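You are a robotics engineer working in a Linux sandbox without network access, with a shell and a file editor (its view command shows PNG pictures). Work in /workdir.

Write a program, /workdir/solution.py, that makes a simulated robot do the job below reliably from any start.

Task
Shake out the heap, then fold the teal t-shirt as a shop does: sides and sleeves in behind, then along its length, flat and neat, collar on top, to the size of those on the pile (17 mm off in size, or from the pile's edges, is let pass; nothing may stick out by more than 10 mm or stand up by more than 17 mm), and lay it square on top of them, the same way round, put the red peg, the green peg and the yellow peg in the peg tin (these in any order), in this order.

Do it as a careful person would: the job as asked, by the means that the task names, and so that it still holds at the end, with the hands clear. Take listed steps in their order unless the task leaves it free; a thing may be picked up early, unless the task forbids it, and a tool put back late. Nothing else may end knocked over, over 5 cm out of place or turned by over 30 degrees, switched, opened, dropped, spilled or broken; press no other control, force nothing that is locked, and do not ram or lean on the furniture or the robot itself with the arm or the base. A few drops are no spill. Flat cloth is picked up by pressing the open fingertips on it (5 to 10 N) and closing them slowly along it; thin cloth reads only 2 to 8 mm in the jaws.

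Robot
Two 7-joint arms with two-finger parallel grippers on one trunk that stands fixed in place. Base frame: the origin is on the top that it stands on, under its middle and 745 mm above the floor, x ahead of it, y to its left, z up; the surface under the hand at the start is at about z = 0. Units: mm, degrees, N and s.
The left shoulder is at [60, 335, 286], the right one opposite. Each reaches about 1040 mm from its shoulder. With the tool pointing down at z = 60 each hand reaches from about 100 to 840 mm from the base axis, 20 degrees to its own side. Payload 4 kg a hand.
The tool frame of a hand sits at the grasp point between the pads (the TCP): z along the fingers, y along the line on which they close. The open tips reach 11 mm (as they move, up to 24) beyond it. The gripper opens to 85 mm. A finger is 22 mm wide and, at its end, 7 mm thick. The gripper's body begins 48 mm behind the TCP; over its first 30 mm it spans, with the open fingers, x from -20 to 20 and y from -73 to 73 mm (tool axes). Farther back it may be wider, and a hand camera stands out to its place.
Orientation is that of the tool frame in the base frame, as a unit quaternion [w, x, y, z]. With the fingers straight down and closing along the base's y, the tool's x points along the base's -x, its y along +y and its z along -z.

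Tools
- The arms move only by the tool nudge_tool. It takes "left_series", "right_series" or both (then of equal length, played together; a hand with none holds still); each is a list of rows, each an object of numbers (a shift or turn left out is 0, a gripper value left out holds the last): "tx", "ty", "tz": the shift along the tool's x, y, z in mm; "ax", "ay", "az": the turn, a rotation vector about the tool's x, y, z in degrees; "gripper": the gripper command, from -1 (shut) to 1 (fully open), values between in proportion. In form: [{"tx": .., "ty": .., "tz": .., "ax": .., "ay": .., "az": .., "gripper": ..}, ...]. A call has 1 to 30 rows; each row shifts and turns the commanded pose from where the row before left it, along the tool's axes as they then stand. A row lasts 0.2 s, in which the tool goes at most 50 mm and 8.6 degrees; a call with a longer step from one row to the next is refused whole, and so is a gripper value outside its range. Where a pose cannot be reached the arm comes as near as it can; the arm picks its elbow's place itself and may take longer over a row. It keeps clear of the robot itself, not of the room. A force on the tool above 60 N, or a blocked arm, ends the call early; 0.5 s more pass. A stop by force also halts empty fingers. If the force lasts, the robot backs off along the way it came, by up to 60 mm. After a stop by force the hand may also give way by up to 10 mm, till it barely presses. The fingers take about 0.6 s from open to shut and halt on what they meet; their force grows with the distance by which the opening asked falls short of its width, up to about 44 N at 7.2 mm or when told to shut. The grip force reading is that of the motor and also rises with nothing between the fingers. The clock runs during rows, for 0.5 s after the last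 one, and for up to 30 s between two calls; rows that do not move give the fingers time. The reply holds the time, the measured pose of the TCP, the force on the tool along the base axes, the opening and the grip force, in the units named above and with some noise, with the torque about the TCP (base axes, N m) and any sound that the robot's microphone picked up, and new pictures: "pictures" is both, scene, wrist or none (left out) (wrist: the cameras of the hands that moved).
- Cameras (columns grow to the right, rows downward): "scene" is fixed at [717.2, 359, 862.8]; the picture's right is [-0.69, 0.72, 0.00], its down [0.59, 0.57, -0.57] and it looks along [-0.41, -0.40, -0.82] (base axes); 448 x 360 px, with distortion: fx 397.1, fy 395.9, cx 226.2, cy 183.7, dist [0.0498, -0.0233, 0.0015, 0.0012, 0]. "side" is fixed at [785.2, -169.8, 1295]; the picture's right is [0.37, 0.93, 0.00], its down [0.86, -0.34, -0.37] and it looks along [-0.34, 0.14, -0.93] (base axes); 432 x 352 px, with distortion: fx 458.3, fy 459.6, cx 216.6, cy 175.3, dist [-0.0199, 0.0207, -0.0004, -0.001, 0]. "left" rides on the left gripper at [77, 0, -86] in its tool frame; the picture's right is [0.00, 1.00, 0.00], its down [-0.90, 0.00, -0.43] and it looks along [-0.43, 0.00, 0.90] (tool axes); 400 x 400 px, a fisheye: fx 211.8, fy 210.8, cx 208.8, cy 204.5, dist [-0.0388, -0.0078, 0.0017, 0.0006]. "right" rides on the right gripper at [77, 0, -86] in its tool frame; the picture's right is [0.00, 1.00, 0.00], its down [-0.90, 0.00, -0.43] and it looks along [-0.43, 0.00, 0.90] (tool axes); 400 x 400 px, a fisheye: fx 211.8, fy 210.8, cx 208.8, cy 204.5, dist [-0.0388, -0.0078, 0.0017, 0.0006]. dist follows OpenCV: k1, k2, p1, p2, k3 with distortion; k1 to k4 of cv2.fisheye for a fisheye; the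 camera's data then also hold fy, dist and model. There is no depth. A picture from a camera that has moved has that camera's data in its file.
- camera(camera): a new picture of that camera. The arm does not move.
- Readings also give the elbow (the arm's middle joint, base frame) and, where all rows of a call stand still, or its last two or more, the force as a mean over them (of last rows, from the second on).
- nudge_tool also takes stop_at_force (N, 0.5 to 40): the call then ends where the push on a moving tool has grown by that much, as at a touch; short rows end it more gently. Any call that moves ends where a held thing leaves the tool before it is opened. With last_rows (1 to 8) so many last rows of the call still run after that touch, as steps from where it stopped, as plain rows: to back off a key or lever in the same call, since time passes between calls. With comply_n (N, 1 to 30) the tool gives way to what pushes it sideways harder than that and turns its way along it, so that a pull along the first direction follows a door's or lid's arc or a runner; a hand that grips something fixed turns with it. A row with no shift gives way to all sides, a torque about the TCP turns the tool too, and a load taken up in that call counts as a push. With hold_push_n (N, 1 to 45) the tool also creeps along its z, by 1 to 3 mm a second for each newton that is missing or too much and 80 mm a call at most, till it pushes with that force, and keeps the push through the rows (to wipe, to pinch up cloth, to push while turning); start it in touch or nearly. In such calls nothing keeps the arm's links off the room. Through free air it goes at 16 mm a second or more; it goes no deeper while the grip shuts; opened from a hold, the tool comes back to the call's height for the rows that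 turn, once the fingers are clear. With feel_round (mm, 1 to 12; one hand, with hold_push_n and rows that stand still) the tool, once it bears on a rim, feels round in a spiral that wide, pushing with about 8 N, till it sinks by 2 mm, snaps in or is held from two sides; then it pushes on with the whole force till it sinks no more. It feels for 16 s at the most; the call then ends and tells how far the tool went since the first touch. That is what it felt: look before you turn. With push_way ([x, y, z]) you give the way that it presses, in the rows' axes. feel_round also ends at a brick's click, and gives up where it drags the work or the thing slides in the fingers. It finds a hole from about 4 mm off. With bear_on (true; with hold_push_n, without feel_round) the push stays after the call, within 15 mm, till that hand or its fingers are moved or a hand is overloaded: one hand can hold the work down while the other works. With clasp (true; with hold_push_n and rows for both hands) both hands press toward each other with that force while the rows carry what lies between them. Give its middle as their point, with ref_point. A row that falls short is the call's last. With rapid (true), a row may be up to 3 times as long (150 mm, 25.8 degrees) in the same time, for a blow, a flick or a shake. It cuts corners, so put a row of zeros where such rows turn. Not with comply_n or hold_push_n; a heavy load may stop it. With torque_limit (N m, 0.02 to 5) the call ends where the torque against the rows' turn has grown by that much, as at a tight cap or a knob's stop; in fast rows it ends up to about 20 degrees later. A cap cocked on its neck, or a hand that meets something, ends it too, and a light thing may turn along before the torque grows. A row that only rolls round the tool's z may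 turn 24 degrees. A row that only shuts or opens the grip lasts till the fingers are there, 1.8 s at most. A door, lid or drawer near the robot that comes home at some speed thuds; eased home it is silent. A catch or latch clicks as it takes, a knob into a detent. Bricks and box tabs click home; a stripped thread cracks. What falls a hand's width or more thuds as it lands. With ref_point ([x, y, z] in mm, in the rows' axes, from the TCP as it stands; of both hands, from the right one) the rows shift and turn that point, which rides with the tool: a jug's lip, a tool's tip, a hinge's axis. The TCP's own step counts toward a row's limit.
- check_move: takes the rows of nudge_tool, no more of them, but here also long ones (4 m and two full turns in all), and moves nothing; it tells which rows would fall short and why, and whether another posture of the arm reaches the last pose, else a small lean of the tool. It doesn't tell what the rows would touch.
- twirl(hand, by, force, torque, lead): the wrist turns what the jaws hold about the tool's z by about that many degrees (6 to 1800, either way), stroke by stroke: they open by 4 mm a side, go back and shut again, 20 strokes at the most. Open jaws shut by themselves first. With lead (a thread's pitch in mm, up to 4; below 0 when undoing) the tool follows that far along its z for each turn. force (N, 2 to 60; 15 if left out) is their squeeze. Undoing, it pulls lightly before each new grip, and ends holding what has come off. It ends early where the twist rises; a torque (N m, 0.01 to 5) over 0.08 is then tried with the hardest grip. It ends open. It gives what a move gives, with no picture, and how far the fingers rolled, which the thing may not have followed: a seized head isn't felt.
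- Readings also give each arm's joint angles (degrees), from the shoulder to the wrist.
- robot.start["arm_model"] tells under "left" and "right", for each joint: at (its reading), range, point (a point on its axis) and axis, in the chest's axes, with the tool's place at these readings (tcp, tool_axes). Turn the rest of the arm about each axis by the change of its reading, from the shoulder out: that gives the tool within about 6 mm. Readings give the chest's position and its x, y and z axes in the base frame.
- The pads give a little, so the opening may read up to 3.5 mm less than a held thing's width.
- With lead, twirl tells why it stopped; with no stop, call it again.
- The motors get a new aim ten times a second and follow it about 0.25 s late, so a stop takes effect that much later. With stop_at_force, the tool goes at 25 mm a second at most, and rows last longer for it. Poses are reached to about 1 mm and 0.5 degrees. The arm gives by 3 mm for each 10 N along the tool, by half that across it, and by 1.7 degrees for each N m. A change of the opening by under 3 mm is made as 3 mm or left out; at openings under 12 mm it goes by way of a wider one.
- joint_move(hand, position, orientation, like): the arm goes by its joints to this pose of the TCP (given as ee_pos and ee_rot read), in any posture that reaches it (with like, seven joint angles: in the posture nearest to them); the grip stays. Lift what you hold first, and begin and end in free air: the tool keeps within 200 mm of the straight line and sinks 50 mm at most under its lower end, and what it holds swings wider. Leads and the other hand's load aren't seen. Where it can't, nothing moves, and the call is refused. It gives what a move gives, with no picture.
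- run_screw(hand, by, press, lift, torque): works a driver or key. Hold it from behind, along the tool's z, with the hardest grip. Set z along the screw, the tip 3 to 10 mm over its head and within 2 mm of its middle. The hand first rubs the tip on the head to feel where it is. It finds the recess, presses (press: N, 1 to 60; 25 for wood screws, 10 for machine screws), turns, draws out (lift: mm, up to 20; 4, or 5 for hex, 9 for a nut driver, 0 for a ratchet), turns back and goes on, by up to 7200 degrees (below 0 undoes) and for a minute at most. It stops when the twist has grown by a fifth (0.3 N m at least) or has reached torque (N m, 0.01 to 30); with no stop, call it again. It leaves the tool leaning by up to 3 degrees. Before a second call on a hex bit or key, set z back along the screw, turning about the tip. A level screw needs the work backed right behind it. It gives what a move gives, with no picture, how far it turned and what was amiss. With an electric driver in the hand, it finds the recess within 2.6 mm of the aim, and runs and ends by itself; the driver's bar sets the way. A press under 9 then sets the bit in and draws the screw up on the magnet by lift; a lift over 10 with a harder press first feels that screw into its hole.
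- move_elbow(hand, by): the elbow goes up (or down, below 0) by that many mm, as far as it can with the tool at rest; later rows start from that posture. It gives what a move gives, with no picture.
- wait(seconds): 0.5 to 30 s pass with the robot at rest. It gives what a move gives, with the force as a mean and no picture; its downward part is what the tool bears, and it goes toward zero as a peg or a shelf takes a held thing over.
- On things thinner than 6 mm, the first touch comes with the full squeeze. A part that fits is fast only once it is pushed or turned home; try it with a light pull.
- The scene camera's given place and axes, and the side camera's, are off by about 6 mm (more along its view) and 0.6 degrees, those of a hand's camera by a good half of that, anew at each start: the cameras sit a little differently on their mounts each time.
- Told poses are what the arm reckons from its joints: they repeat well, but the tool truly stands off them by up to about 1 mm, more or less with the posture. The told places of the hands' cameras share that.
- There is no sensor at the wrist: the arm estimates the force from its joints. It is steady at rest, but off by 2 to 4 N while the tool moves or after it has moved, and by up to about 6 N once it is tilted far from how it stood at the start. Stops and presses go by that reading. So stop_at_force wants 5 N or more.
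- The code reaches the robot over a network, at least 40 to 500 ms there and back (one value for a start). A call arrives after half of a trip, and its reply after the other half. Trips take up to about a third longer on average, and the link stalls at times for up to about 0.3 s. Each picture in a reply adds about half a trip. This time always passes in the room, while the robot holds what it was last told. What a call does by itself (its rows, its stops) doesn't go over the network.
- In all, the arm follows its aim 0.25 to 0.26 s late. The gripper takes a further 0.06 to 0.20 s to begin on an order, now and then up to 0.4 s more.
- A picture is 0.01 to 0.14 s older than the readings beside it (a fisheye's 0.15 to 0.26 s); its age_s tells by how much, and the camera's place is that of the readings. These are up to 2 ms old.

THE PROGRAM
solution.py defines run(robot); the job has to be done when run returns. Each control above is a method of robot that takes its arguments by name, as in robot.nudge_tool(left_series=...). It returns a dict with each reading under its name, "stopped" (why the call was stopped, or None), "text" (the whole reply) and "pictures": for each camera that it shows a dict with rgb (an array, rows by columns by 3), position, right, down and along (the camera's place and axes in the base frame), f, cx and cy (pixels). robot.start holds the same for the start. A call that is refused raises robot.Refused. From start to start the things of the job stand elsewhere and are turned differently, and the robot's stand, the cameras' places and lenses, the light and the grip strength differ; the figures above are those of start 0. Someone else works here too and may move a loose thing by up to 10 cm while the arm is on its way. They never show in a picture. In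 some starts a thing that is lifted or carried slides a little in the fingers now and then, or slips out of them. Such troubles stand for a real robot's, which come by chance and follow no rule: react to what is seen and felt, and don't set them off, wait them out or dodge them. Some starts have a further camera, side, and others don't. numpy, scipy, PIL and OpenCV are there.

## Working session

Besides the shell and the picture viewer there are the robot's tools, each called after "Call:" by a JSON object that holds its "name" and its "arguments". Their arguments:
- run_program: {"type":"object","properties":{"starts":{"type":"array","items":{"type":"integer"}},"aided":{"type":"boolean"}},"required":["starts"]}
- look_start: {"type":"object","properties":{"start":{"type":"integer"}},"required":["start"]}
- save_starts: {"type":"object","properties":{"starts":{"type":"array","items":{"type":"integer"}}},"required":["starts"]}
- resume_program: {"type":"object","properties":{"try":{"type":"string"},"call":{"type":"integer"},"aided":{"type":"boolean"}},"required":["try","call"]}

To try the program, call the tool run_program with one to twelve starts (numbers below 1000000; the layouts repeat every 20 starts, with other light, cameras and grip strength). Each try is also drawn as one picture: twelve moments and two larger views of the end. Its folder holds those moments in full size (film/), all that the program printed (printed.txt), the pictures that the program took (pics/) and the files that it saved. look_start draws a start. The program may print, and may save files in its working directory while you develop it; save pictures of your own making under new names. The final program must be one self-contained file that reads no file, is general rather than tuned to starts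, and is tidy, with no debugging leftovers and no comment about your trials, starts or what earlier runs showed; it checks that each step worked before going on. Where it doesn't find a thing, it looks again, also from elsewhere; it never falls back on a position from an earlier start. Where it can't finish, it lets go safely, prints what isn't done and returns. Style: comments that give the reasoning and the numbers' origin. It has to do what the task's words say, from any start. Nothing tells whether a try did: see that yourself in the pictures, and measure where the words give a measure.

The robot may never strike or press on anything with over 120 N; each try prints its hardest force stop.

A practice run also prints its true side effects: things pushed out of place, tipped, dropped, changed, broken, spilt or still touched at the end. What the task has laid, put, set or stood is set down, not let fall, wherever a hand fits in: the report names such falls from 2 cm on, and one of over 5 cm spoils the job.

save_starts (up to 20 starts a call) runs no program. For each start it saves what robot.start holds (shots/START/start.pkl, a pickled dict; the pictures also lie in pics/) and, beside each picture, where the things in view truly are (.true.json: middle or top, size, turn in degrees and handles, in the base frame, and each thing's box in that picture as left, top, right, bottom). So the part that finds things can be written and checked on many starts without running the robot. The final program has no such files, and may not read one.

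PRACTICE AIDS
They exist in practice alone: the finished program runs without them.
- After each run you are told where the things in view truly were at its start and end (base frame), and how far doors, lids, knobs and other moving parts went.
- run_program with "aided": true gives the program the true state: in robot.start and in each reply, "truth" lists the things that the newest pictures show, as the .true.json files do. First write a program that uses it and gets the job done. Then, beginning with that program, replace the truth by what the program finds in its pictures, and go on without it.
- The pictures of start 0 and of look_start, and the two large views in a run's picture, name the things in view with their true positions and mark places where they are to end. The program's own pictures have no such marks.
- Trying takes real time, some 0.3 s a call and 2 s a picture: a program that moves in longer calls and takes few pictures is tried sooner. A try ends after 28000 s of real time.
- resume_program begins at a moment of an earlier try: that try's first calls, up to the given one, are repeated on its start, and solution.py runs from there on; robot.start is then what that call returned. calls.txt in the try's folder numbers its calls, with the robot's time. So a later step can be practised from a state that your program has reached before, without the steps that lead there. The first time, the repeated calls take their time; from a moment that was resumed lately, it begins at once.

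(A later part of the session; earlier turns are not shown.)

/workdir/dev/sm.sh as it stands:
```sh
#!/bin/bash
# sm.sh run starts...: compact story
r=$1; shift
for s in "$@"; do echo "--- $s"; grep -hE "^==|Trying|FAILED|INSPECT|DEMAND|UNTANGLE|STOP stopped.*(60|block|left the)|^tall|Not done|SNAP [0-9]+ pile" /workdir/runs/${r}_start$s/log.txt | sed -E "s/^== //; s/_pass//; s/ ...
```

Call:
{"name": "run_program", "arguments": {"starts": [117,106,108,100,107,109,118,111,113,102,103,105], "aided": true}}

```text
start 117: the program ran to its end; ended at 579 s after 228 calls; force stops 0; side effects: none; picture: runs/014_start117/film.png
truly, at the start (base frame, mm): teal t-shirt middle [460.0, 43.0, 35.0], its own corners (two of the hem, then the upper outer ends) [[467.0, 87.0, 1.0], [487.0, 37.0, 2.0], [469.0, -73.0, 1.0], [402.0, 82.0, 1.0]], the middle of its top edge [459.0, 13.0, 56.0], 18% lying open; red peg middle [584.0, -343.0, 16.0], turned 3.0 degrees; peg tin top [605.0, -417.0, 13.0], turned -179.0 degrees; green peg middle [651.0, -262.0, 16.0], turned -153.0 degrees; yellow peg middle [597.0, -218.0, 16.0], turned 1.0 degrees; folded pink t-shirt middle [373.0, -245.0, 40.0], turned 89.0 degrees; folded yellow t-shirt middle [363.0, -236.0, 19.0], turned 87.0 degrees; linen board middle [366.0, -242.0, 5.0], turned 88.0 degrees; peg board middle [603.0, -332.0, 5.0], turned 91.0 degrees; peg tin middle [605.0, -417.0, 27.0], turned -179.0 degrees
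truly, at the end (base frame, mm): teal t-shirt middle [386.0, -250.0, 62.0], its own corners (two of the hem, then the upper outer ends) [[268.0, -282.0, 70.0], [288.0, -222.0, 53.0], [332.0, -210.0, 63.0], [385.0, -223.0, 68.0]], the middle of its top edge [282.0, -272.0, 75.0], 27% lying open; red peg middle [607.0, -394.0, 20.0], turned 1.0 degrees; peg tin top [606.0, -421.0, 13.0], turned -179.0 degrees; green peg middle [610.0, -422.0, 20.0], turned -179.0 degrees; yellow peg middle [608.0, -452.0, 20.0], turned 0.0 degrees; washing tray middle [334.0, 382.0, 30.0], turned -172.0 degrees; folded pink t-shirt middle [373.0, -245.0, 40.0], turned 89.0 degrees; folded yellow t-shirt middle [362.0, -236.0, 19.0], turned 87.0 degrees; peg tin middle [606.0, -421.0, 27.0], turned -179.0 degrees; linen board middle [366.0, -242.0, 5.0], turned 88.0 degrees; peg board middle [603.0, -332.0, 5.0], turned 91.0 degrees
real 4525

start 106: the program ran to its end; ended at 512 s after 178 calls; force stops 0; side effects: none; picture: runs/014_start106/film.png
truly, at the start (base frame, mm): teal t-shirt middle [460.0, -7.0, 35.0], its own corners (two of the hem, then the upper outer ends) [[467.0, 37.0, 1.0], [487.0, -13.0, 2.0], [469.0, -123.0, 1.0], [402.0, 33.0, 1.0]], the middle of its top edge [459.0, -36.0, 56.0], 18% lying open; red peg middle [612.0, -413.0, 16.0], turned -178.0 degrees; peg tin top [605.0, -504.0, 13.0], turned 178.0 degrees; green peg middle [610.0, -359.0, 16.0], turned 175.0 degrees; yellow peg middle [639.0, -301.0, 16.0], turned 134.0 degrees; folded pink t-shirt middle [359.0, -281.0, 40.0], turned 95.0 degrees; peg tin middle [605.0, -504.0, 27.0], turned 178.0 degrees; peg board middle [608.0, -419.0, 5.0], turned 88.0 degrees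; folded yellow t-shirt middle [346.0, -276.0, 19.0], turned 92.0 degrees; linen board middle [352.0, -278.0, 5.0], turned 94.0 degrees
truly, at the end (base frame, mm): teal t-shirt middle [373.0, -280.0, 62.0], its own corners (two of the hem, then the upper outer ends) [[273.0, -352.0, 56.0], [274.0, -245.0, 53.0], [351.0, -331.0, 63.0], [354.0, -267.0, 73.0]], the middle of its top edge [257.0, -279.0, 52.0], 27% lying open; red peg middle [607.0, -481.0, 20.0], turned 177.0 degrees; peg tin top [605.0, -506.0, 13.0], turned 178.0 degrees; green peg middle [607.0, -509.0, 20.0], turned 178.0 degrees; yellow peg middle [605.0, -534.0, 20.0], turned 179.0 degrees; folded pink t-shirt middle [360.0, -281.0, 40.0], turned 95.0 degrees; washing tray middle [270.0, 345.0, 30.0], turned -179.0 degrees; folded yellow t-shirt middle [346.0, -276.0, 19.0], turned 92.0 degrees; linen board middle [352.0, -278.0, 5.0], turned 94.0 degrees; peg tin middle [605.0, -506.0, 27.0], turned 178.0 degrees; peg board middle [608.0, -419.0, 5.0], turned 88.0 degrees
real 3831

start 108: the program ran to its end; ended at 414 s after 150 calls; force stops 0; side effects: none; picture: runs/014_start108/film.png
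truly, at the start (base frame, mm): teal t-shirt middle [413.0, -61.0, 32.0], its own corners (two of the hem, then the upper outer ends) [[334.0, -65.0, 1.0], [406.0, -56.0, 1.0], [462.0, -159.0, 1.0], [358.0, 16.0, 1.0]], the middle of its top edge [497.0, -83.0, 5.0], 21% lying open; red peg middle [552.0, -447.0, 16.0], turned -176.0 degrees; peg tin top [547.0, -538.0, 13.0], turned 180.0 degrees; green peg middle [548.0, -393.0, 16.0], turned 177.0 degrees; yellow peg middle [525.0, -317.0, 16.0], turned -53.0 degrees; folded pink t-shirt middle [328.0, -352.0, 40.0], turned 89.0 degrees; folded yellow t-shirt middle [318.0, -342.0, 19.0], turned 86.0 degrees; peg tin middle [547.0, -538.0, 27.0], turned 180.0 degrees; linen board middle [321.0, -349.0, 5.0], turned 87.0 degrees; peg board middle [547.0, -453.0, 5.0], turned 90.0 degrees
truly, at the end (base frame, mm): teal t-shirt middle [336.0, -350.0, 63.0], its own corners (two of the hem, then the upper outer ends) [[244.0, -385.0, 52.0], [262.0, -291.0, 55.0], [341.0, -366.0, 56.0], [316.0, -351.0, 60.0]], the middle of its top edge [210.0, -347.0, 49.0], 29% lying open; red peg middle [549.0, -499.0, 20.0], turned -179.0 degrees; peg tin top [548.0, -531.0, 13.0], turned -180.0 degrees; green peg middle [550.0, -537.0, 20.0], turned 180.0 degrees; yellow peg middle [548.0, -555.0, 20.0], turned 0.0 degrees; folded pink t-shirt middle [328.0, -352.0, 40.0], turned 89.0 degrees; folded yellow t-shirt middle [318.0, -342.0, 19.0], turned 86.0 degrees; linen board middle [321.0, -349.0, 5.0], turned 87.0 degrees; peg tin middle [548.0, -531.0, 27.0], turned -180.0 degrees; peg board middle [548.0, -453.0, 5.0], turned 90.0 degrees; washing tray middle [284.0, 256.0, 30.0], turned 175.0 degrees
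real 3191

start 100: the program ran to its end; ended at 412 s after 157 calls; force stops 0; side effects: none; picture: runs/014_start100/film.png
truly, at the start (base frame, mm): teal t-shirt middle [410.0, 243.0, 35.0], its own corners (two of the hem, then the upper outer ends) [[417.0, 287.0, 1.0], [437.0, 237.0, 2.0], [419.0, 127.0, 1.0], [352.0, 283.0, 1.0]], the middle of its top edge [409.0, 213.0, 56.0], 18% lying open; red peg middle [557.0, -136.0, 16.0], turned 173.0 degrees; peg tin top [576.0, -224.0, 13.0], turned -176.0 degrees; green peg middle [585.0, -85.0, 16.0], turned 5.0 degrees; yellow peg middle [585.0, -21.0, 16.0], turned 154.0 degrees; folded pink t-shirt middle [295.0, -103.0, 40.0], turned 72.0 degrees; folded yellow t-shirt middle [289.0, -93.0, 19.0], turned 70.0 degrees; peg tin middle [576.0, -224.0, 27.0], turned -176.0 degrees; peg board middle [570.0, -139.0, 5.0], turned 94.0 degrees; linen board middle [290.0, -98.0, 5.0], turned 71.0 degrees
truly, at the end (base frame, mm): teal t-shirt middle [311.0, -111.0, 63.0], its own corners (two of the hem, then the upper outer ends) [[215.0, -126.0, 56.0], [224.0, -22.0, 52.0], [303.0, -114.0, 55.0], [284.0, -63.0, 63.0]], the middle of its top edge [202.0, -67.0, 52.0], 28% lying open; red peg middle [577.0, -189.0, 20.0], turned -177.0 degrees; peg tin top [576.0, -223.0, 13.0], turned -176.0 degrees; green peg middle [578.0, -222.0, 20.0], turned 4.0 degrees; yellow peg middle [582.0, -249.0, 20.0], turned -175.0 degrees; washing tray middle [236.0, 571.0, 30.0], turned 165.0 degrees; peg tin middle [576.0, -223.0, 27.0], turned -176.0 degrees
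real 3407

start 107: the program ran to its end; ended at 457 s after 166 calls; force stops 0; side effects: none; picture: runs/014_start107/film.png
truly, at the start (base frame, mm): teal t-shirt middle [460.0, 193.0, 35.0], its own corners (two of the hem, then the upper outer ends) [[467.0, 237.0, 1.0], [487.0, 187.0, 2.0], [470.0, 77.0, 1.0], [402.0, 232.0, 1.0]], the middle of its top edge [459.0, 163.0, 56.0], 18% lying open; red peg middle [663.0, -147.0, 7.0], turned -93.0 degrees; peg tin top [588.0, -266.0, 13.0], turned -175.0 degrees; green peg middle [576.0, -122.0, 16.0], turned -178.0 degrees; yellow peg middle [593.0, -4.0, 7.0], turned 7.0 degrees; folded pink t-shirt middle [342.0, -104.0, 40.0], turned 94.0 degrees; folded yellow t-shirt middle [329.0, -99.0, 19.0], turned 91.0 degrees; linen board middle [335.0, -101.0, 5.0], turned 93.0 degrees; peg board middle [581.0, -182.0, 5.0], turned 95.0 degrees; peg tin middle [588.0, -266.0, 27.0], turned -175.0 degrees; washing tray middle [271.0, 548.0, 30.0], turned -179.0 degrees
truly, at the end (base frame, mm): teal t-shirt middle [358.0, -107.0, 63.0], its own corners (two of the hem, then the upper outer ends) [[268.0, -160.0, 54.0], [252.0, -74.0, 54.0], [350.0, -167.0, 59.0], [317.0, -64.0, 67.0]], the middle of its top edge [240.0, -104.0, 52.0], 26% lying open; red peg middle [591.0, -291.0, 20.0], turned -176.0 degrees; peg tin top [588.0, -268.0, 13.0], turned -176.0 degrees; green peg middle [589.0, -247.0, 20.0], turned -176.0 degrees; yellow peg middle [588.0, -269.0, 20.0], turned 4.0 degrees; washing tray middle [271.0, 548.0, 30.0], turned -179.0 degrees; peg tin middle [588.0, -268.0, 27.0], turned -176.0 degrees; folded pink t-shirt middle [342.0, -104.0, 40.0], turned 94.0 degrees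; peg board middle [581.0, -182.0, 5.0], turned 95.0 degrees
real 3294

start 109: the program ran to its end; ended at 571 s after 198 calls; force stops 0; side effects: none; picture: runs/014_start109/film.png
truly, at the start (base frame, mm): teal t-shirt middle [410.0, -83.0, 35.0], its own corners (two of the hem, then the upper outer ends) [[403.0, -127.0, 1.0], [383.0, -77.0, 2.0], [401.0, 32.0, 1.0], [468.0, -123.0, 1.0]], the middle of its top edge [411.0, -54.0, 56.0], 18% lying open; red peg middle [569.0, -462.0, 16.0], turned -172.0 degrees; peg tin top [572.0, -553.0, 13.0], turned -176.0 degrees; green peg middle [561.0, -408.0, 16.0], turned -179.0 degrees; yellow peg middle [568.0, -290.0, 7.0], turned -23.0 degrees; peg tin middle [572.0, -553.0, 27.0], turned -176.0 degrees; peg board middle [566.0, -468.0, 5.0], turned 94.0 degrees; folded pink t-shirt middle [297.0, -429.0, 40.0], turned 88.0 degrees; folded yellow t-shirt middle [287.0, -419.0, 19.0], turned 85.0 degrees; linen board middle [290.0, -426.0, 5.0], turned 86.0 degrees
truly, at the end (base frame, mm): teal t-shirt middle [309.0, -426.0, 63.0], its own corners (two of the hem, then the upper outer ends) [[208.0, -477.0, 55.0], [233.0, -354.0, 54.0], [292.0, -456.0, 60.0], [277.0, -408.0, 68.0]], the middle of its top edge [192.0, -411.0, 52.0], 28% lying open; red peg middle [572.0, -524.0, 20.0], turned -172.0 degrees; peg tin top [572.0, -553.0, 13.0], turned -175.0 degrees; green peg middle [574.0, -554.0, 20.0], turned -175.0 degrees; yellow peg middle [576.0, -580.0, 20.0], turned 7.0 degrees; folded pink t-shirt middle [297.0, -430.0, 40.0], turned 88.0 degrees; folded yellow t-shirt middle [287.0, -419.0, 19.0], turned 85.0 degrees; linen board middle [290.0, -426.0, 5.0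], turned 86.0 degrees; washing tray middle [284.0, 319.0, 30.0], turned 179.0 degrees; peg board middle [566.0, -468.0, 5.0], turned 94.0 degrees; peg tin middle [572.0, -553.0, 27.0], turned -175.0 degrees
real 4144

start 118: the program ran to its end; ended at 604 s after 226 calls; force stops 0; side effects: none; picture: runs/014_start118/film.png
truly, at the start (base frame, mm): teal t-shirt middle [407.0, -79.0, 32.0], its own corners (two of the hem, then the upper outer ends) [[486.0, -75.0, 1.0], [414.0, -84.0, 1.0], [358.0, 19.0, 1.0], [462.0, -156.0, 1.0]], the middle of its top edge [323.0, -57.0, 5.0], 21% lying open; red peg middle [622.0, -398.0, 16.0], turned 3.0 degrees; peg tin top [507.0, -486.0, 13.0], turned 91.0 degrees; green peg middle [557.0, -360.0, 16.0], turned 177.0 degrees; yellow peg middle [604.0, -307.0, 16.0], turned 17.0 degrees; folded pink t-shirt middle [298.0, -416.0, 40.0], turned 98.0 degrees; folded yellow t-shirt middle [285.0, -416.0, 19.0], turned 96.0 degrees; peg tin middle [507.0, -486.0, 27.0], turned 91.0 degrees; linen board middle [291.0, -414.0, 5.0], turned 97.0 degrees; peg board middle [557.0, -420.0, 5.0], turned 90.0 degrees
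truly, at the end (base frame, mm): teal t-shirt middle [519.0, -45.0, 14.0], its own corners (two of the hem, then the upper outer ends) [[617.0, -83.0, 5.0], [628.0, -22.0, 4.0], [534.0, -23.0, 9.0], [524.0, -80.0, 18.0]], the middle of its top edge [621.0, -43.0, 2.0], 25% lying open; red peg middle [622.0, -398.0, 16.0], turned 3.0 degrees; peg tin top [507.0, -486.0, 13.0], turned 91.0 degrees; green peg middle [557.0, -360.0, 16.0], turned 177.0 degrees; yellow peg middle [604.0, -307.0, 16.0], turned 17.0 degrees; folded pink t-shirt middle [298.0, -416.0, 40.0], turned 99.0 degrees; washing tray middle [290.0, 288.0, 30.0], turned -174.0 degrees
real 4774 .py", line 1740, in g
    if s.clock > V.get('limit', 9999): raise SystemError('sim time limit')
                                       ^^^^^^^^^^^^^^^^^^^^^^^^^^^^^^^^^^^
SystemError: sim time limit

start 111: the program ran to its end; ended at 512 s after 176 calls; force stops 0; side effects: none; picture: runs/014_start111/film.png
truly, at the start (base frame, mm): teal t-shirt middle [463.0, -11.0, 32.0], its own corners (two of the hem, then the upper outer ends) [[384.0, -16.0, 1.0], [456.0, -7.0, 1.0], [512.0, -109.0, 1.0], [408.0, 66.0, 1.0]], the middle of its top edge [547.0, -33.0, 5.0], 21% lying open; red peg middle [613.0, -385.0, 16.0], turned -174.0 degrees; peg tin top [613.0, -476.0, 13.0], turned -178.0 degrees; green peg middle [660.0, -336.0, 16.0], turned -14.0 degrees; yellow peg middle [631.0, -235.0, 7.0], turned -178.0 degrees; folded pink t-shirt middle [334.0, -352.0, 40.0], turned 119.0 degrees; folded yellow t-shirt middle [322.0, -347.0, 19.0], turned 116.0 degrees; linen board middle [326.0, -352.0, 5.0], turned 117.0 degrees; peg board middle [609.0, -391.0, 5.0], turned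 92.0 degrees; peg tin middle [613.0, -476.0, 27.0], turned -178.0 degrees; washing tray middle [286.0, 327.0, 30.0], turned -170.0 degrees
truly, at the end (base frame, mm): teal t-shirt middle [338.0, -347.0, 62.0], its own corners (two of the hem, then the upper outer ends) [[271.0, -436.0, 52.0], [227.0, -327.0, 55.0], [335.0, -384.0, 60.0], [298.0, -367.0, 60.0]], the middle of its top edge [235.0, -402.0, 52.0], 28% lying open; red peg middle [615.0, -457.0, 20.0], turned -179.0 degrees; peg tin top [612.0, -483.0, 13.0], turned -178.0 degrees; green peg middle [614.0, -511.0, 20.0], turned 3.0 degrees; yellow peg middle [612.0, -485.0, 20.0], turned -178.0 degrees; folded pink t-shirt middle [331.0, -354.0, 40.0], turned 119.0 degrees; folded yellow t-shirt middle [319.0, -349.0, 19.0], turned 117.0 degrees; linen board middle [324.0, -354.0, 5.0], turned 118.0 degrees; washing tray middle [286.0, 327.0, 30.0], turned -170.0 degrees; peg tin middle [612.0, -483.0, 27.0], turned -178.0 degrees; peg board middle [609.0, -397.0, 5.0], turned 92.0 degrees
real 3402

start 113: the program ran to its end; ended at 602 s after 207 calls; force stops 0; side effects: none; picture: runs/014_start113/film.png
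truly, at the start (base frame, mm): teal t-shirt middle [460.0, -7.0, 35.0], its own corners (two of the hem, then the upper outer ends) [[467.0, 37.0, 1.0], [487.0, -13.0, 2.0], [469.0, -123.0, 1.0], [402.0, 32.0, 1.0]], the middle of its top edge [459.0, -37.0, 56.0], 18% lying open; red peg middle [701.0, -330.0, 7.0], turned -88.0 degrees; peg tin top [612.0, -452.0, 13.0], turned -177.0 degrees; green peg middle [557.0, -310.0, 16.0], turned -164.0 degrees; yellow peg middle [643.0, -236.0, 16.0], turned 168.0 degrees; folded pink t-shirt middle [356.0, -364.0, 40.0], turned 100.0 degrees; folded yellow t-shirt middle [343.0, -364.0, 19.0], turned 98.0 degrees; linen board middle [349.0, -362.0, 5.0], turned 99.0 degrees; peg board middle [608.0, -367.0, 5.0], turned 93.0 degrees; peg tin middle [612.0, -452.0, 27.0], turned -177.0 degrees; washing tray middle [322.0, 340.0, 30.0], turned 168.0 degrees
truly, at the end (base frame, mm): teal t-shirt middle [484.0, -7.0, 4.0], its own corners (two of the hem, then the upper outer ends) [[276.0, -192.0, 4.0], [242.0, 129.0, 4.0], [555.0, 179.0, 1.0], [612.0, -185.0, 1.0]], the middle of its top edge [677.0, 19.0, 2.0], 95% lying open; red peg middle [701.0, -330.0, 7.0], turned -88.0 degrees; peg tin top [612.0, -452.0, 13.0], turned -177.0 degrees; green peg middle [557.0, -310.0, 16.0], turned -164.0 degrees; yellow peg middle [643.0, -236.0, 16.0], turned 169.0 degrees; peg board middle [608.0, -367.0, 5.0], turned 93.0 degrees; peg tin middle [612.0, -452.0, 27.0], turned -177.0 degrees; folded pink t-shirt middle [356.0, -364.0, 40.0], turned 100.0 degrees; washing tray middle [322.0, 340.0, 30.0], turned 168.0 degrees; folded yellow t-shirt middle [343.0, -364.0, 19.0], turned 98.0 degrees; linen board middle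 [349.0, -362.0, 5.0], turned 99.0 degrees
real 5097 .py", line 1740, in g
    if s.clock > V.get('limit', 9999): raise SystemError('sim time limit')
                                       ^^^^^^^^^^^^^^^^^^^^^^^^^^^^^^^^^^^
SystemError: sim time limit

start 102: the program ran to its end; ended at 348 s after 139 calls; force stops 0; side effects: none; picture: runs/014_start102/film.png
truly, at the start (base frame, mm): teal t-shirt middle [457.0, -29.0, 32.0], its own corners (two of the hem, then the upper outer ends) [[536.0, -25.0, 1.0], [464.0, -34.0, 1.0], [408.0, 69.0, 1.0], [512.0, -106.0, 1.0]], the middle of its top edge [373.0, -7.0, 5.0], 21% lying open; red peg middle [611.0, -418.0, 16.0], turned 167.0 degrees; peg tin top [602.0, -492.0, 13.0], turned 174.0 degrees; green peg middle [609.0, -367.0, 16.0], turned 12.0 degrees; yellow peg middle [619.0, -294.0, 16.0], turned -6.0 degrees; folded pink t-shirt middle [338.0, -288.0, 40.0], turned 106.0 degrees; folded yellow t-shirt middle [325.0, -289.0, 19.0], turned 104.0 degrees; linen board middle [331.0, -287.0, 5.0], turned 105.0 degrees; peg tin middle [602.0, -492.0, 27.0], turned 174.0 degrees; peg board middle [611.0, -408.0, 5.0], turned 84.0 degrees
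truly, at the end (base frame, mm): teal t-shirt middle [349.0, -283.0, 63.0], its own corners (two of the hem, then the upper outer ends) [[275.0, -356.0, 54.0], [249.0, -276.0, 56.0], [361.0, -323.0, 64.0], [329.0, -267.0, 68.0]], the middle of its top edge [230.0, -308.0, 52.0], 27% lying open; red peg middle [605.0, -466.0, 20.0], turned 175.0 degrees; peg tin top [602.0, -493.0, 13.0], turned 174.0 degrees; green peg middle [601.0, -491.0, 20.0], turned -6.0 degrees; yellow peg middle [599.0, -524.0, 20.0], turned -7.0 degrees; washing tray middle [360.0, 347.0, 30.0], turned 179.0 degrees; folded pink t-shirt middle [338.0, -288.0, 40.0], turned 106.0 degrees; folded yellow t-shirt middle [325.0, -289.0, 19.0], turned 104.0 degrees; linen board middle [331.0, -287.0, 5.0], turned 105.0 degrees; peg tin middle [602.0, -493.0, 27.0], turned 174.0 degrees; peg board middle [611.0, -408.0, 5.0], turned 84.0 degrees
real 2783

start 103: the program ran to its end; ended at 458 s after 169 calls; force stops 0; side effects: none; picture: runs/014_start103/film.png
truly, at the start (base frame, mm): teal t-shirt middle [463.0, -11.0, 32.0], its own corners (two of the hem, then the upper outer ends) [[384.0, -16.0, 1.0], [456.0, -7.0, 1.0], [512.0, -109.0, 1.0], [408.0, 66.0, 1.0]], the middle of its top edge [547.0, -33.0, 5.0], 21% lying open; red peg middle [609.0, -374.0, 16.0], turned -176.0 degrees; peg tin top [633.0, -460.0, 13.0], turned -170.0 degrees; green peg middle [628.0, -321.0, 16.0], turned -2.0 degrees; yellow peg middle [601.0, -266.0, 16.0], turned 0.0 degrees; folded pink t-shirt middle [375.0, -356.0, 40.0], turned 95.0 degrees; folded yellow t-shirt middle [361.0, -352.0, 19.0], turned 92.0 degrees; linen board middle [368.0, -353.0, 5.0], turned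 94.0 degrees; peg board middle [605.0, -380.0, 5.0], turned 90.0 degrees; peg tin middle [633.0, -460.0, 27.0], turned -170.0 degrees
truly, at the end (base frame, mm): teal t-shirt middle [385.0, -357.0, 63.0], its own corners (two of the hem, then the upper outer ends) [[315.0, -396.0, 52.0], [302.0, -313.0, 57.0], [345.0, -327.0, 64.0], [376.0, -375.0, 71.0]], the middle of its top edge [264.0, -364.0, 52.0], 28% lying open; red peg middle [632.0, -440.0, 20.0], turned -171.0 degrees; peg tin top [634.0, -462.0, 13.0], turned -171.0 degrees; green peg middle [634.0, -461.0, 20.0], turned 9.0 degrees; yellow peg middle [638.0, -485.0, 20.0], turned 10.0 degrees; folded pink t-shirt middle [375.0, -356.0, 40.0], turned 95.0 degrees; folded yellow t-shirt middle [361.0, -352.0, 19.0], turned 92.0 degrees; washing tray middle [357.0, 336.0, 30.0], turned -167.0 degrees; linen board middle [368.0, -353.0, 5.0], turned 94.0 degrees; peg board middle [605.0, -380.0, 5.0], turned 90.0 degrees; peg tin middle [634.0, -462.0, 27.0], turned -171.0 degrees
real 3429

start 105: the program ran to its end; ended at 409 s after 153 calls; force stops 0; side effects: none; picture: runs/014_start105/film.png
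truly, at the start (base frame, mm): teal t-shirt middle [460.0, -33.0, 35.0], its own corners (two of the hem, then the upper outer ends) [[453.0, -77.0, 1.0], [433.0, -27.0, 2.0], [450.0, 83.0, 1.0], [518.0, -73.0, 1.0]], the middle of its top edge [461.0, -3.0, 56.0], 18% lying open; red peg middle [624.0, -390.0, 16.0], turned 179.0 degrees; peg tin top [613.0, -480.0, 13.0], turned 175.0 degrees; green peg middle [625.0, -336.0, 16.0], turned 172.0 degrees; yellow peg middle [625.0, -281.0, 16.0], turned -5.0 degrees; folded pink t-shirt middle [358.0, -420.0, 40.0], turned 107.0 degrees; peg tin middle [613.0, -480.0, 27.0], turned 175.0 degrees; folded yellow t-shirt middle [345.0, -421.0, 19.0], turned 104.0 degrees; linen board middle [351.0, -419.0, 5.0], turned 106.0 degrees; peg board middle [620.0, -395.0, 5.0], turned 85.0 degrees
truly, at the end (base frame, mm): teal t-shirt middle [362.0, -414.0, 63.0], its own corners (two of the hem, then the upper outer ends) [[270.0, -481.0, 55.0], [264.0, -413.0, 61.0], [350.0, -431.0, 55.0], [346.0, -444.0, 68.0]], the middle of its top edge [259.0, -450.0, 55.0], 27% lying open; red peg middle [618.0, -459.0, 20.0], turned 175.0 degrees; peg tin top [613.0, -483.0, 13.0], turned 175.0 degrees; green peg middle [614.0, -484.0, 20.0], turned 174.0 degrees; yellow peg middle [611.0, -509.0, 20.0], turned -6.0 degrees; folded pink t-shirt middle [358.0, -421.0, 40.0], turned 107.0 degrees; folded yellow t-shirt middle [345.0, -421.0, 19.0], turned 104.0 degrees; linen board middle [351.0, -419.0, 5.0], turned 106.0 degrees; washing tray middle [290.0, 340.0, 30.0], turned -175.0 degrees; peg tin middle [613.0, -483.0, 27.0], turned 175.0 degrees; peg board middle [620.0, -395.0, 5.0], turned 85.0 degrees
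truly, parts that move: pink box left front ear turns from 90 (shut) to 0 (open) degrees: -0 at the start, -0 to -0 on the way, -0 at the end
real 3314
```

```bash
cd /workdir; ls; ls src dev; wc -l src/*; dev/sm.sh 014 117 106 108 100 107 109 2>&1 | cut -c1-220 | head -300
```

```text
dev
old
pics
runs
shots
solution.py
src
start0
view
dev:
build.sh
cam0.py
ctx.sh
e1.py
e10.py
e11.py
e12.py
e2.py
e3.py
e4.py
e5.py
e6.py
e7.py
e8.py
e9.py
ed.py
fake.py
fin.py
harness.py
hmap.py
lays.py
lg.sh
lib0.py
meas.py
mont.py
reach.py
rows.py
sheet.py
sm.sh

src:
a_geometry.py
b_arms.py
c_vision.py
d_table.py
e_cloth.py
f_open.py
g_fold.py
h_pegs.py
i_job.py
  163 src/a_geometry.py
  176 src/b_arms.py
  343 src/c_vision.py
   59 src/d_table.py
  208 src/e_cloth.py
  267 src/f_open.py
  286 src/g_fold.py
  179 src/h_pegs.py
   42 src/i_job.py
 1723 total
--- 117
tip;#18 pinch stopped in row 8 (left hand): the held thing left the tool; ;! the left hand got too little cloth;abandon;tip;tip;tip;tip;tip;tip;hem;shoulder;hem;! the left hand got too little cloth;abandon;shoulder;fold_
--- 106
tip;! the left hand got too little cloth;abandon;tip;#25 hoist stopped in row 4 (left hand): the held thing left the tool; ;! a move stopped in row 4 (left hand): the held thing left the tool; the commanded pose is now t
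--- 108
tip;hem;lay_across;hem;shoulder;fold_side;fold_side;DEMAND {size: -3.2};fold_length;DEMAND {size: -0.8};transfer;INSPECT {size: 7.0, edges: 10.0, sticks out: 4.2, stands up: 13.0};top84;pat;INSPECT {size: 6.4, edges: 8.0
--- 100
tip;! the cloth has slipped from the left hand;abandon;#24 abandon stopped in row 1 (left hand): the held thing left the tool; ;! a move stopped in row 1 (left hand): the held thing left the tool; the commanded pose is n
--- 107
tip;#21 tip stopped in row 1 (left hand): the held thing left the tool; ;! a move stopped in row 1 (left hand): the held thing left the tool; the commanded pose is now the measured one;abandon;tip;hem;lay_across;hem;shou
--- 109
tip;tip;tip;tip;tip;tip;hem;shoulder;fold_side;fold_side;DEMAND {size: -1.3};fold_length;DEMAND {size: -2.9};transfer;INSPECT {size: 9.5, edges: 10.0, sticks out: 4.7, stands up: 17.0};top89;pat;INSPECT {size: 7.8, edges
```

```bash
cd /workdir; cat src/a_geometry.py src/b_arms.py
```

```text
import itertools
from contextlib import suppress

import cv2
import numpy as np
from scipy import ndimage, optimize
from scipy.spatial.transform import Rotation

HANDS = ('left', 'right')
SIDE = {'left': 1, 'right': -1}
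OTHER = {'left': 'right', 'right': 'left'}
SHOULDER = {hand: np.array([60.0, 335 * SIDE[hand], 286]) for hand in HANDS}
PEGS = ('red', 'green', 'yellow')

# The shirt as it measures when it lies open (mm, from the middle of its hem).
WIDTH = 316.0        # across the body
LENGTH = 422.0       # to the two points of the neck
NECK = 55.0          # from the middle line to each of them
SLOPE = 0.47         # fall of the shoulders beyond them
SLEEVE = 240.0       # from the middle line to a sleeve's tip


class Trouble(Exception):
    """A step did not work; the message says which."""


class Missed(Trouble):
    """A pinch took no cloth, so the shirt still lies as it did."""


# ---------------------------------------------------------------- geometry

def unit(v):
    v = np.asarray(v, float)
    return v / (np.linalg.norm(v) + 1e-9)


def way(degrees):
    return np.array([np.cos(np.radians(degrees)), np.sin(np.radians(degrees))])


def bearing(v):
    return float(np.degrees(np.arctan2(v[1], v[0])))


def wrap(degrees, period=360.0, middle=0.0):
    return (degrees - middle + period / 2) % period - period / 2 + middle


def turned(points, degrees):
    c, s = way(degrees)
    return np.asarray(points, float) @ np.array([[c, s], [-s, c]])


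def pose(xy, z, heading=0.0, lean=(0.0, 0.0)):
    """A hand pose as six numbers that can be blended linearly.

    heading is the side of the tool on which the camera sits (the jaws close
    across it); lean is the way and angle by which the fingers leave the
    vertical. Blending headings never winds the wrist through its limit.
    """
    return np.array([xy[0], xy[1], z, heading, lean[0], lean[1]], float)


def attitude(p):
    """The rotation of a pose, or of each in an array."""
    heading, x, y = p[..., 3:].T
    return (Rotation.from_rotvec(np.stack([y, -x, 0 * x], -1), degrees=True)
            * Rotation.from_euler('xz', np.stack([0 * x + 180, heading], -1), degrees=True))


def pointing(p):
    return attitude(p).apply([0, 0, 1])


def shifted(p, dx=0.0, dy=0.0, dz=0.0):
    return p + np.array([dx, dy, dz, 0, 0, 0])


def tip_reach(opening):
    """How far the fingertips stand beyond the TCP: they swing on 57 mm links,
    from the given 11 mm when open to 24 mm when shut."""
    return np.sqrt(57.15 ** 2 - (opening / 2 - 5.3) ** 2) - 32.4


def strain(hand, poses):
    """How far poses lie outside the arm's comfortable range (0 inside it).

    From the arm model: upper arm 421, forearm 314, wrist to TCP 310 mm. The
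    elbow's limits keep the wrist 245 to 735 mm from the shoulder, and the wrist
    bends by 117 degrees at most. The other arm fills 230 mm round its shoulder.
    """
    poses = np.atleast_2d(poses)
    angle = np.linalg.norm(poses[:, 4:], axis=1, keepdims=True) + 1e-9
    tool = np.c_[poses[:, 4:] / angle * np.sin(np.radians(angle)), -np.cos(np.radians(angle))]
    wrist = poses[:, :3] - 310 * tool
    span = wrist - SHOULDER[hand]
    length = np.linalg.norm(span, axis=1)
    along = span / length[:, None]
    up = [0, 0, 1] - along * along[:, 2:]
    up /= np.linalg.norm(up, axis=1, keepdims=True) + 1e-9
    a = np.clip((421 ** 2 - 314 ** 2 + length ** 2) / (2 * length), 0, 421)
    forearm = span - a[:, None] * along - np.sqrt(421 ** 2 - a ** 2)[:, None] * up
    bend = np.degrees(np.arccos(np.clip(
        (forearm * tool).sum(1) / np.linalg.norm(forearm, axis=1), -1, 1)))
    return (np.maximum(0, length - 712) + np.maximum(0, 275 - length) + 3 * np.maximum(0, bend - 106)
            + np.maximum(0, 230 - np.linalg.norm(wrist - SHOULDER[OTHER[hand]], axis=1)))


def unwound(hand, xy, heading, roll=158):
    """The nearest heading that keeps the wrist's roll off its end at 175 degrees."""
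    ahead = bearing(np.asarray(xy)[:2] - SHOULDER[hand][:2])
    return float(np.clip(heading, ahead - roll, ahead + roll))


def eased(hand, p):
    """The pose with the least change of lean that the arm reaches well."""
    change = np.stack(np.meshgrid(*[np.arange(-60, 61, 3.0)] * 2), -1).reshape(-1, 2)
    poses = p + np.c_[np.zeros((len(change), 4)), change]
    return poses[np.argmin(2 * strain(hand, poses) + np.linalg.norm(change, axis=1))]


def tip_pose(hand, xy, z, heading, lean=(0.0, 0.0)):
    """The pose that has the shut fingertips at a place. Cloth takes a twist,
    so heading and lean give way where the arm needs it."""
    tip = np.r_[xy, z]
    p = pose(xy, z, unwound(hand, xy, heading), lean)
    p[:3] = tip - tip_reach(0) * pointing(p)
    p = eased(hand, p)
    p[:3] = tip - tip_reach(0) * pointing(p)
    return p


def tip_of(p):
    return p[:3] + tip_reach(0) * pointing(p)


# A hand as balls (x, y, z in its tool frame, radius): knuckles, body, wrist and camera.
BALLS = np.array([[0, 35, -45, 28], [0, -35, -45, 28], [0, 0, -110, 45], [0, 0, -180, 48], [0, 0, -250, 50],
                  [0, 0, -310, 55], [80, 25, -100, 32], [80, -25, -100, 32]], float)


def gaps(first, second):
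    """The room between two hands, for each pair from two arrays of poses."""
    a, b = (poses[:, None, :3] + BALLS[:, :3] @ attitude(poses).inv().as_matrix() for poses in (first, second))
    distances = np.linalg.norm(a[:, None, :, None] - b[None, :, None], axis=-1)
    return (distances - BALLS[:, 3:] - BALLS[:, 3]).min((2, 3))


class Frame:
    """Axes on the table: u along the heading, v to the left of it."""

    def __init__(self, origin, heading):
        self.origin = np.asarray(origin, float)
        self.heading = float(heading)

    def at(self, u, v):
        return self.origin + turned(np.stack(np.broadcast_arrays(u, v), -1), self.heading)

    def local(self, xy):
        return turned(np.asarray(xy)[..., :2] - self.origin, -self.heading)


# -------------------------------------------------------------------- arms

HOME = {hand: pose([400, SIDE[hand] * 440], 320) for hand in HANDS}


class Arms:
    """Turns lists of poses into rows, and keeps the latest readings."""

    def __init__(self, robot):
        self.robot = robot
        self.read = robot.start
        self.goal = {}
        self.aim = {}
        for hand in HANDS:
            # The last joint's reading tells which way round the heading is wound.
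            self.goal[hand] = pose((0, 0), 0, -SIDE[hand] * self.joints(hand)[6])
            self.resync(hand)

    def position(self, hand):
        return np.array(self.read[hand + '_ee_pos'], float)

    def rotation(self, hand):
        w, x, y, z = self.read[hand + '_ee_rot']
        return Rotation.from_quat([x, y, z, w])

    def joints(self, hand):
        return self.read[hand + '_joint angles']

    def opening(self, hand):
        return self.read[hand + '_gripper_width']

    def force(self, hand):
        return np.array(self.read[hand + '_wrist_force'], float)

    def resync(self, hand):
        """Take the measured pose as the one that the next rows start from."""
        position, rotation = self.position(hand), self.rotation(hand)
        self.aim[hand] = (position, rotation)
        tool = rotation.apply([0, 0, 1])
        lean = unit(tool[:2]) * np.degrees(np.arccos(np.clip(-tool[2], -1, 1)))
        upright = Rotation.from_rotvec([-lean[1], lean[0], 0], degrees=True) * rotation
        heading = wrap(bearing(upright.apply([1, 0, 0])), middle=self.goal[hand][3])
        self.goal[hand] = pose(position, position[2], heading, lean)

    def repose(self, hand, p):
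        """Go to p by the joints, elbow up and the wrist mid-range, if the robot finds a way."""
        x, y, z, w = attitude(p).as_quat()
        try:
            self.read = self.robot.joint_move(
                hand=hand, position=p[:3].tolist(), orientation=[w, x, y, z], like=[25, 25, 0, 95, 0, 65, 0])
        except self.robot.Refused:
            return False
        self.goal[hand] = p
        self.resync(hand)
        return not self.read['stopped']

    def untangle(self):
        """Bring both hands home when the arms are in each other's way. A joint
        move may sink by 50 mm, so it starts no lower than 170."""
        waiting = list(HANDS)
        for forward, aside, up in [(0, 0, 90), (0, 120, 40), (90, 0, 40), (-90, 60, 40)] * 2:
            for hand in waiting:
                p = shifted(self.goal[hand], forward, SIDE[hand] * aside, up)
                p[0], p[2] = np.clip(p[0], 220, 640), min(p[2], 420)
                with suppress(Trouble):
                    self.move({hand: [eased(hand, p)]})
            for hand in waiting * 2:
                if hand in waiting and self.goal[hand][2] > 170 and self.repose(hand, HOME[hand]):
                    waiting.remove(hand)
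            if not waiting:
                return
        raise Trouble('the arms are stuck')

    def travel(self, posts, pictures='none'):
        """Take empty hands to poses in free air, first up over all that is on the table."""
        def legs():
            return {hand: [eased(hand, shifted(self.goal[hand], dz=max(0, 150 - self.goal[hand][2]))), (post, 85)]
                    for hand, post in posts.items()}

        try:
            self.move(legs(), pictures=pictures)
        except Trouble:
            self.untangle()
            self.move(legs(), pictures=pictures)

    def plan(self, legs, step, twist):
        """The waypoints, a row apart, of legs that are played together:
        {hand: [pose or (pose, opening[, least rows])]}."""
        points = {hand: [(self.goal[hand], None)] for hand in legs}
        for i in range(max(map(len, legs.values()))):
            now = {}
            count = 1
            for hand, path in legs.items():
                start = points[hand][-1][0]
                leg = path[i] if i < len(path) else start
                p, opening, least = (leg + (1,))[:3] if isinstance(leg, tuple) else (leg, None, 1)
                turn = np.hypot(p[3] - start[3], np.linalg.norm(p[4:] - start[4:]))
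                count = max(count, least, np.linalg.norm(p[:3] - start[:3]) / step, turn / twist)
                now[hand] = (start, p, opening)
            count = int(np.ceil(count))
            for hand, (start, p, opening) in now.items():
                points[hand] += [(start + (p - start) * k / count, opening) for k in range(1, count + 1)]
        return {hand: path[1:] for hand, path in points.items()}

    def series(self, points):
        """Waypoints as the tool's arguments: steps along the tool's own axes."""
        series = {}
        for hand, path in points.items():
            position, rotation = self.aim[hand]
            rows = series[hand + '_series'] = []
            for p, opening in path:
                shift = rotation.inv().apply(p[:3] - position)
                turn = (rotation.inv() * attitude(p)).as_rotvec(degrees=True)
                position, rotation = p[:3], attitude(p)
                rows.append(dict(zip(('tx', 'ty', 'tz', 'ax', 'ay', 'az'), np.r_[shift, turn].round(3).tolist())))
                if opening is not None:
                    rows[-1]['gripper'] = float(np.clip(opening / 42.5 - 1, -1, 1))
        return series

    def reaches(self, legs):
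        """Whether the arms could play these legs from where they are."""
        return 'short by' not in self.robot.check_move(**self.series(self.plan(legs, 400, 60)))['text']

    def move(self, legs, step=46.0, loaded=False, pictures='none', **options):
        """Play legs together.

        Rows add to the commanded pose, not to the measured one. In free air
        the two agree, so the measured pose is taken over to shed drift; a
        loaded hand is bent away from its command, which is then kept. Falling
        short, or any stop but a touch that was asked for, is raised as Trouble.
        """
        points = self.plan(legs, step, 7.5)
        if pictures == 'wrist':
            # The arm lags by 0.25 s and the picture by as much again: stand still for it.
            points = {hand: path + path[-1:] * 2 for hand, path in points.items()}
        total = len(next(iter(points.values())))
        for i in range(0, total, 30):
            part = {hand: path[i:i + 30] for hand, path in points.items()}
            self.read = self.robot.nudge_tool(**self.series(part), **options,
                                              pictures=pictures if i + 30 >= total else 'none')
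            stopped = self.read['stopped']
            for hand, path in part.items():
                self.goal[hand] = path[-1][0]
                self.aim[hand] = (self.goal[hand][:3], attitude(self.goal[hand]))
            short = any(np.linalg.norm(self.position(hand) - self.goal[hand][:3]) > 12 for hand in legs)
            if stopped or short or not loaded:
                for hand in legs:
                    self.resync(hand)
            if stopped and 'stop_at_force' in options:
                break
            if stopped or short:
                raise Trouble('a move %s' % (stopped or 'fell short'))
        return self.read

    def insist(self, legs, **options):
        """A move that opens or shuts the jaws. The robot halts it when cloth
        shifts between them, so what is left of it is played again."""
        for _ in range(2):
            try:
                return self.move(legs, **options)
            except Trouble:
                if 'left the tool' not in (self.read['stopped'] or ''):
                    raise
                done = min(np.argmin([np.linalg.norm((leg[0] if isinstance(leg, tuple) else leg)[:3]
                                                     - self.position(hand)) for leg in path])
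                           for hand, path in legs.items())
                legs = {hand: path[done:] for hand, path in legs.items()}
        return self.move(legs, **options)

    def touch_down(self, hand, lowest):
        """Sink till the hand meets something, or its TCP is at the lowest height.
        At 12 mm a second the stop's delay adds 10 N; 6 N is above the reading's noise."""
        p = self.goal[hand]
        self.move({hand: [shifted(p, dz=lowest - p[2])]}, step=2.5, stop_at_force=6)
        return self.goal[hand]
```

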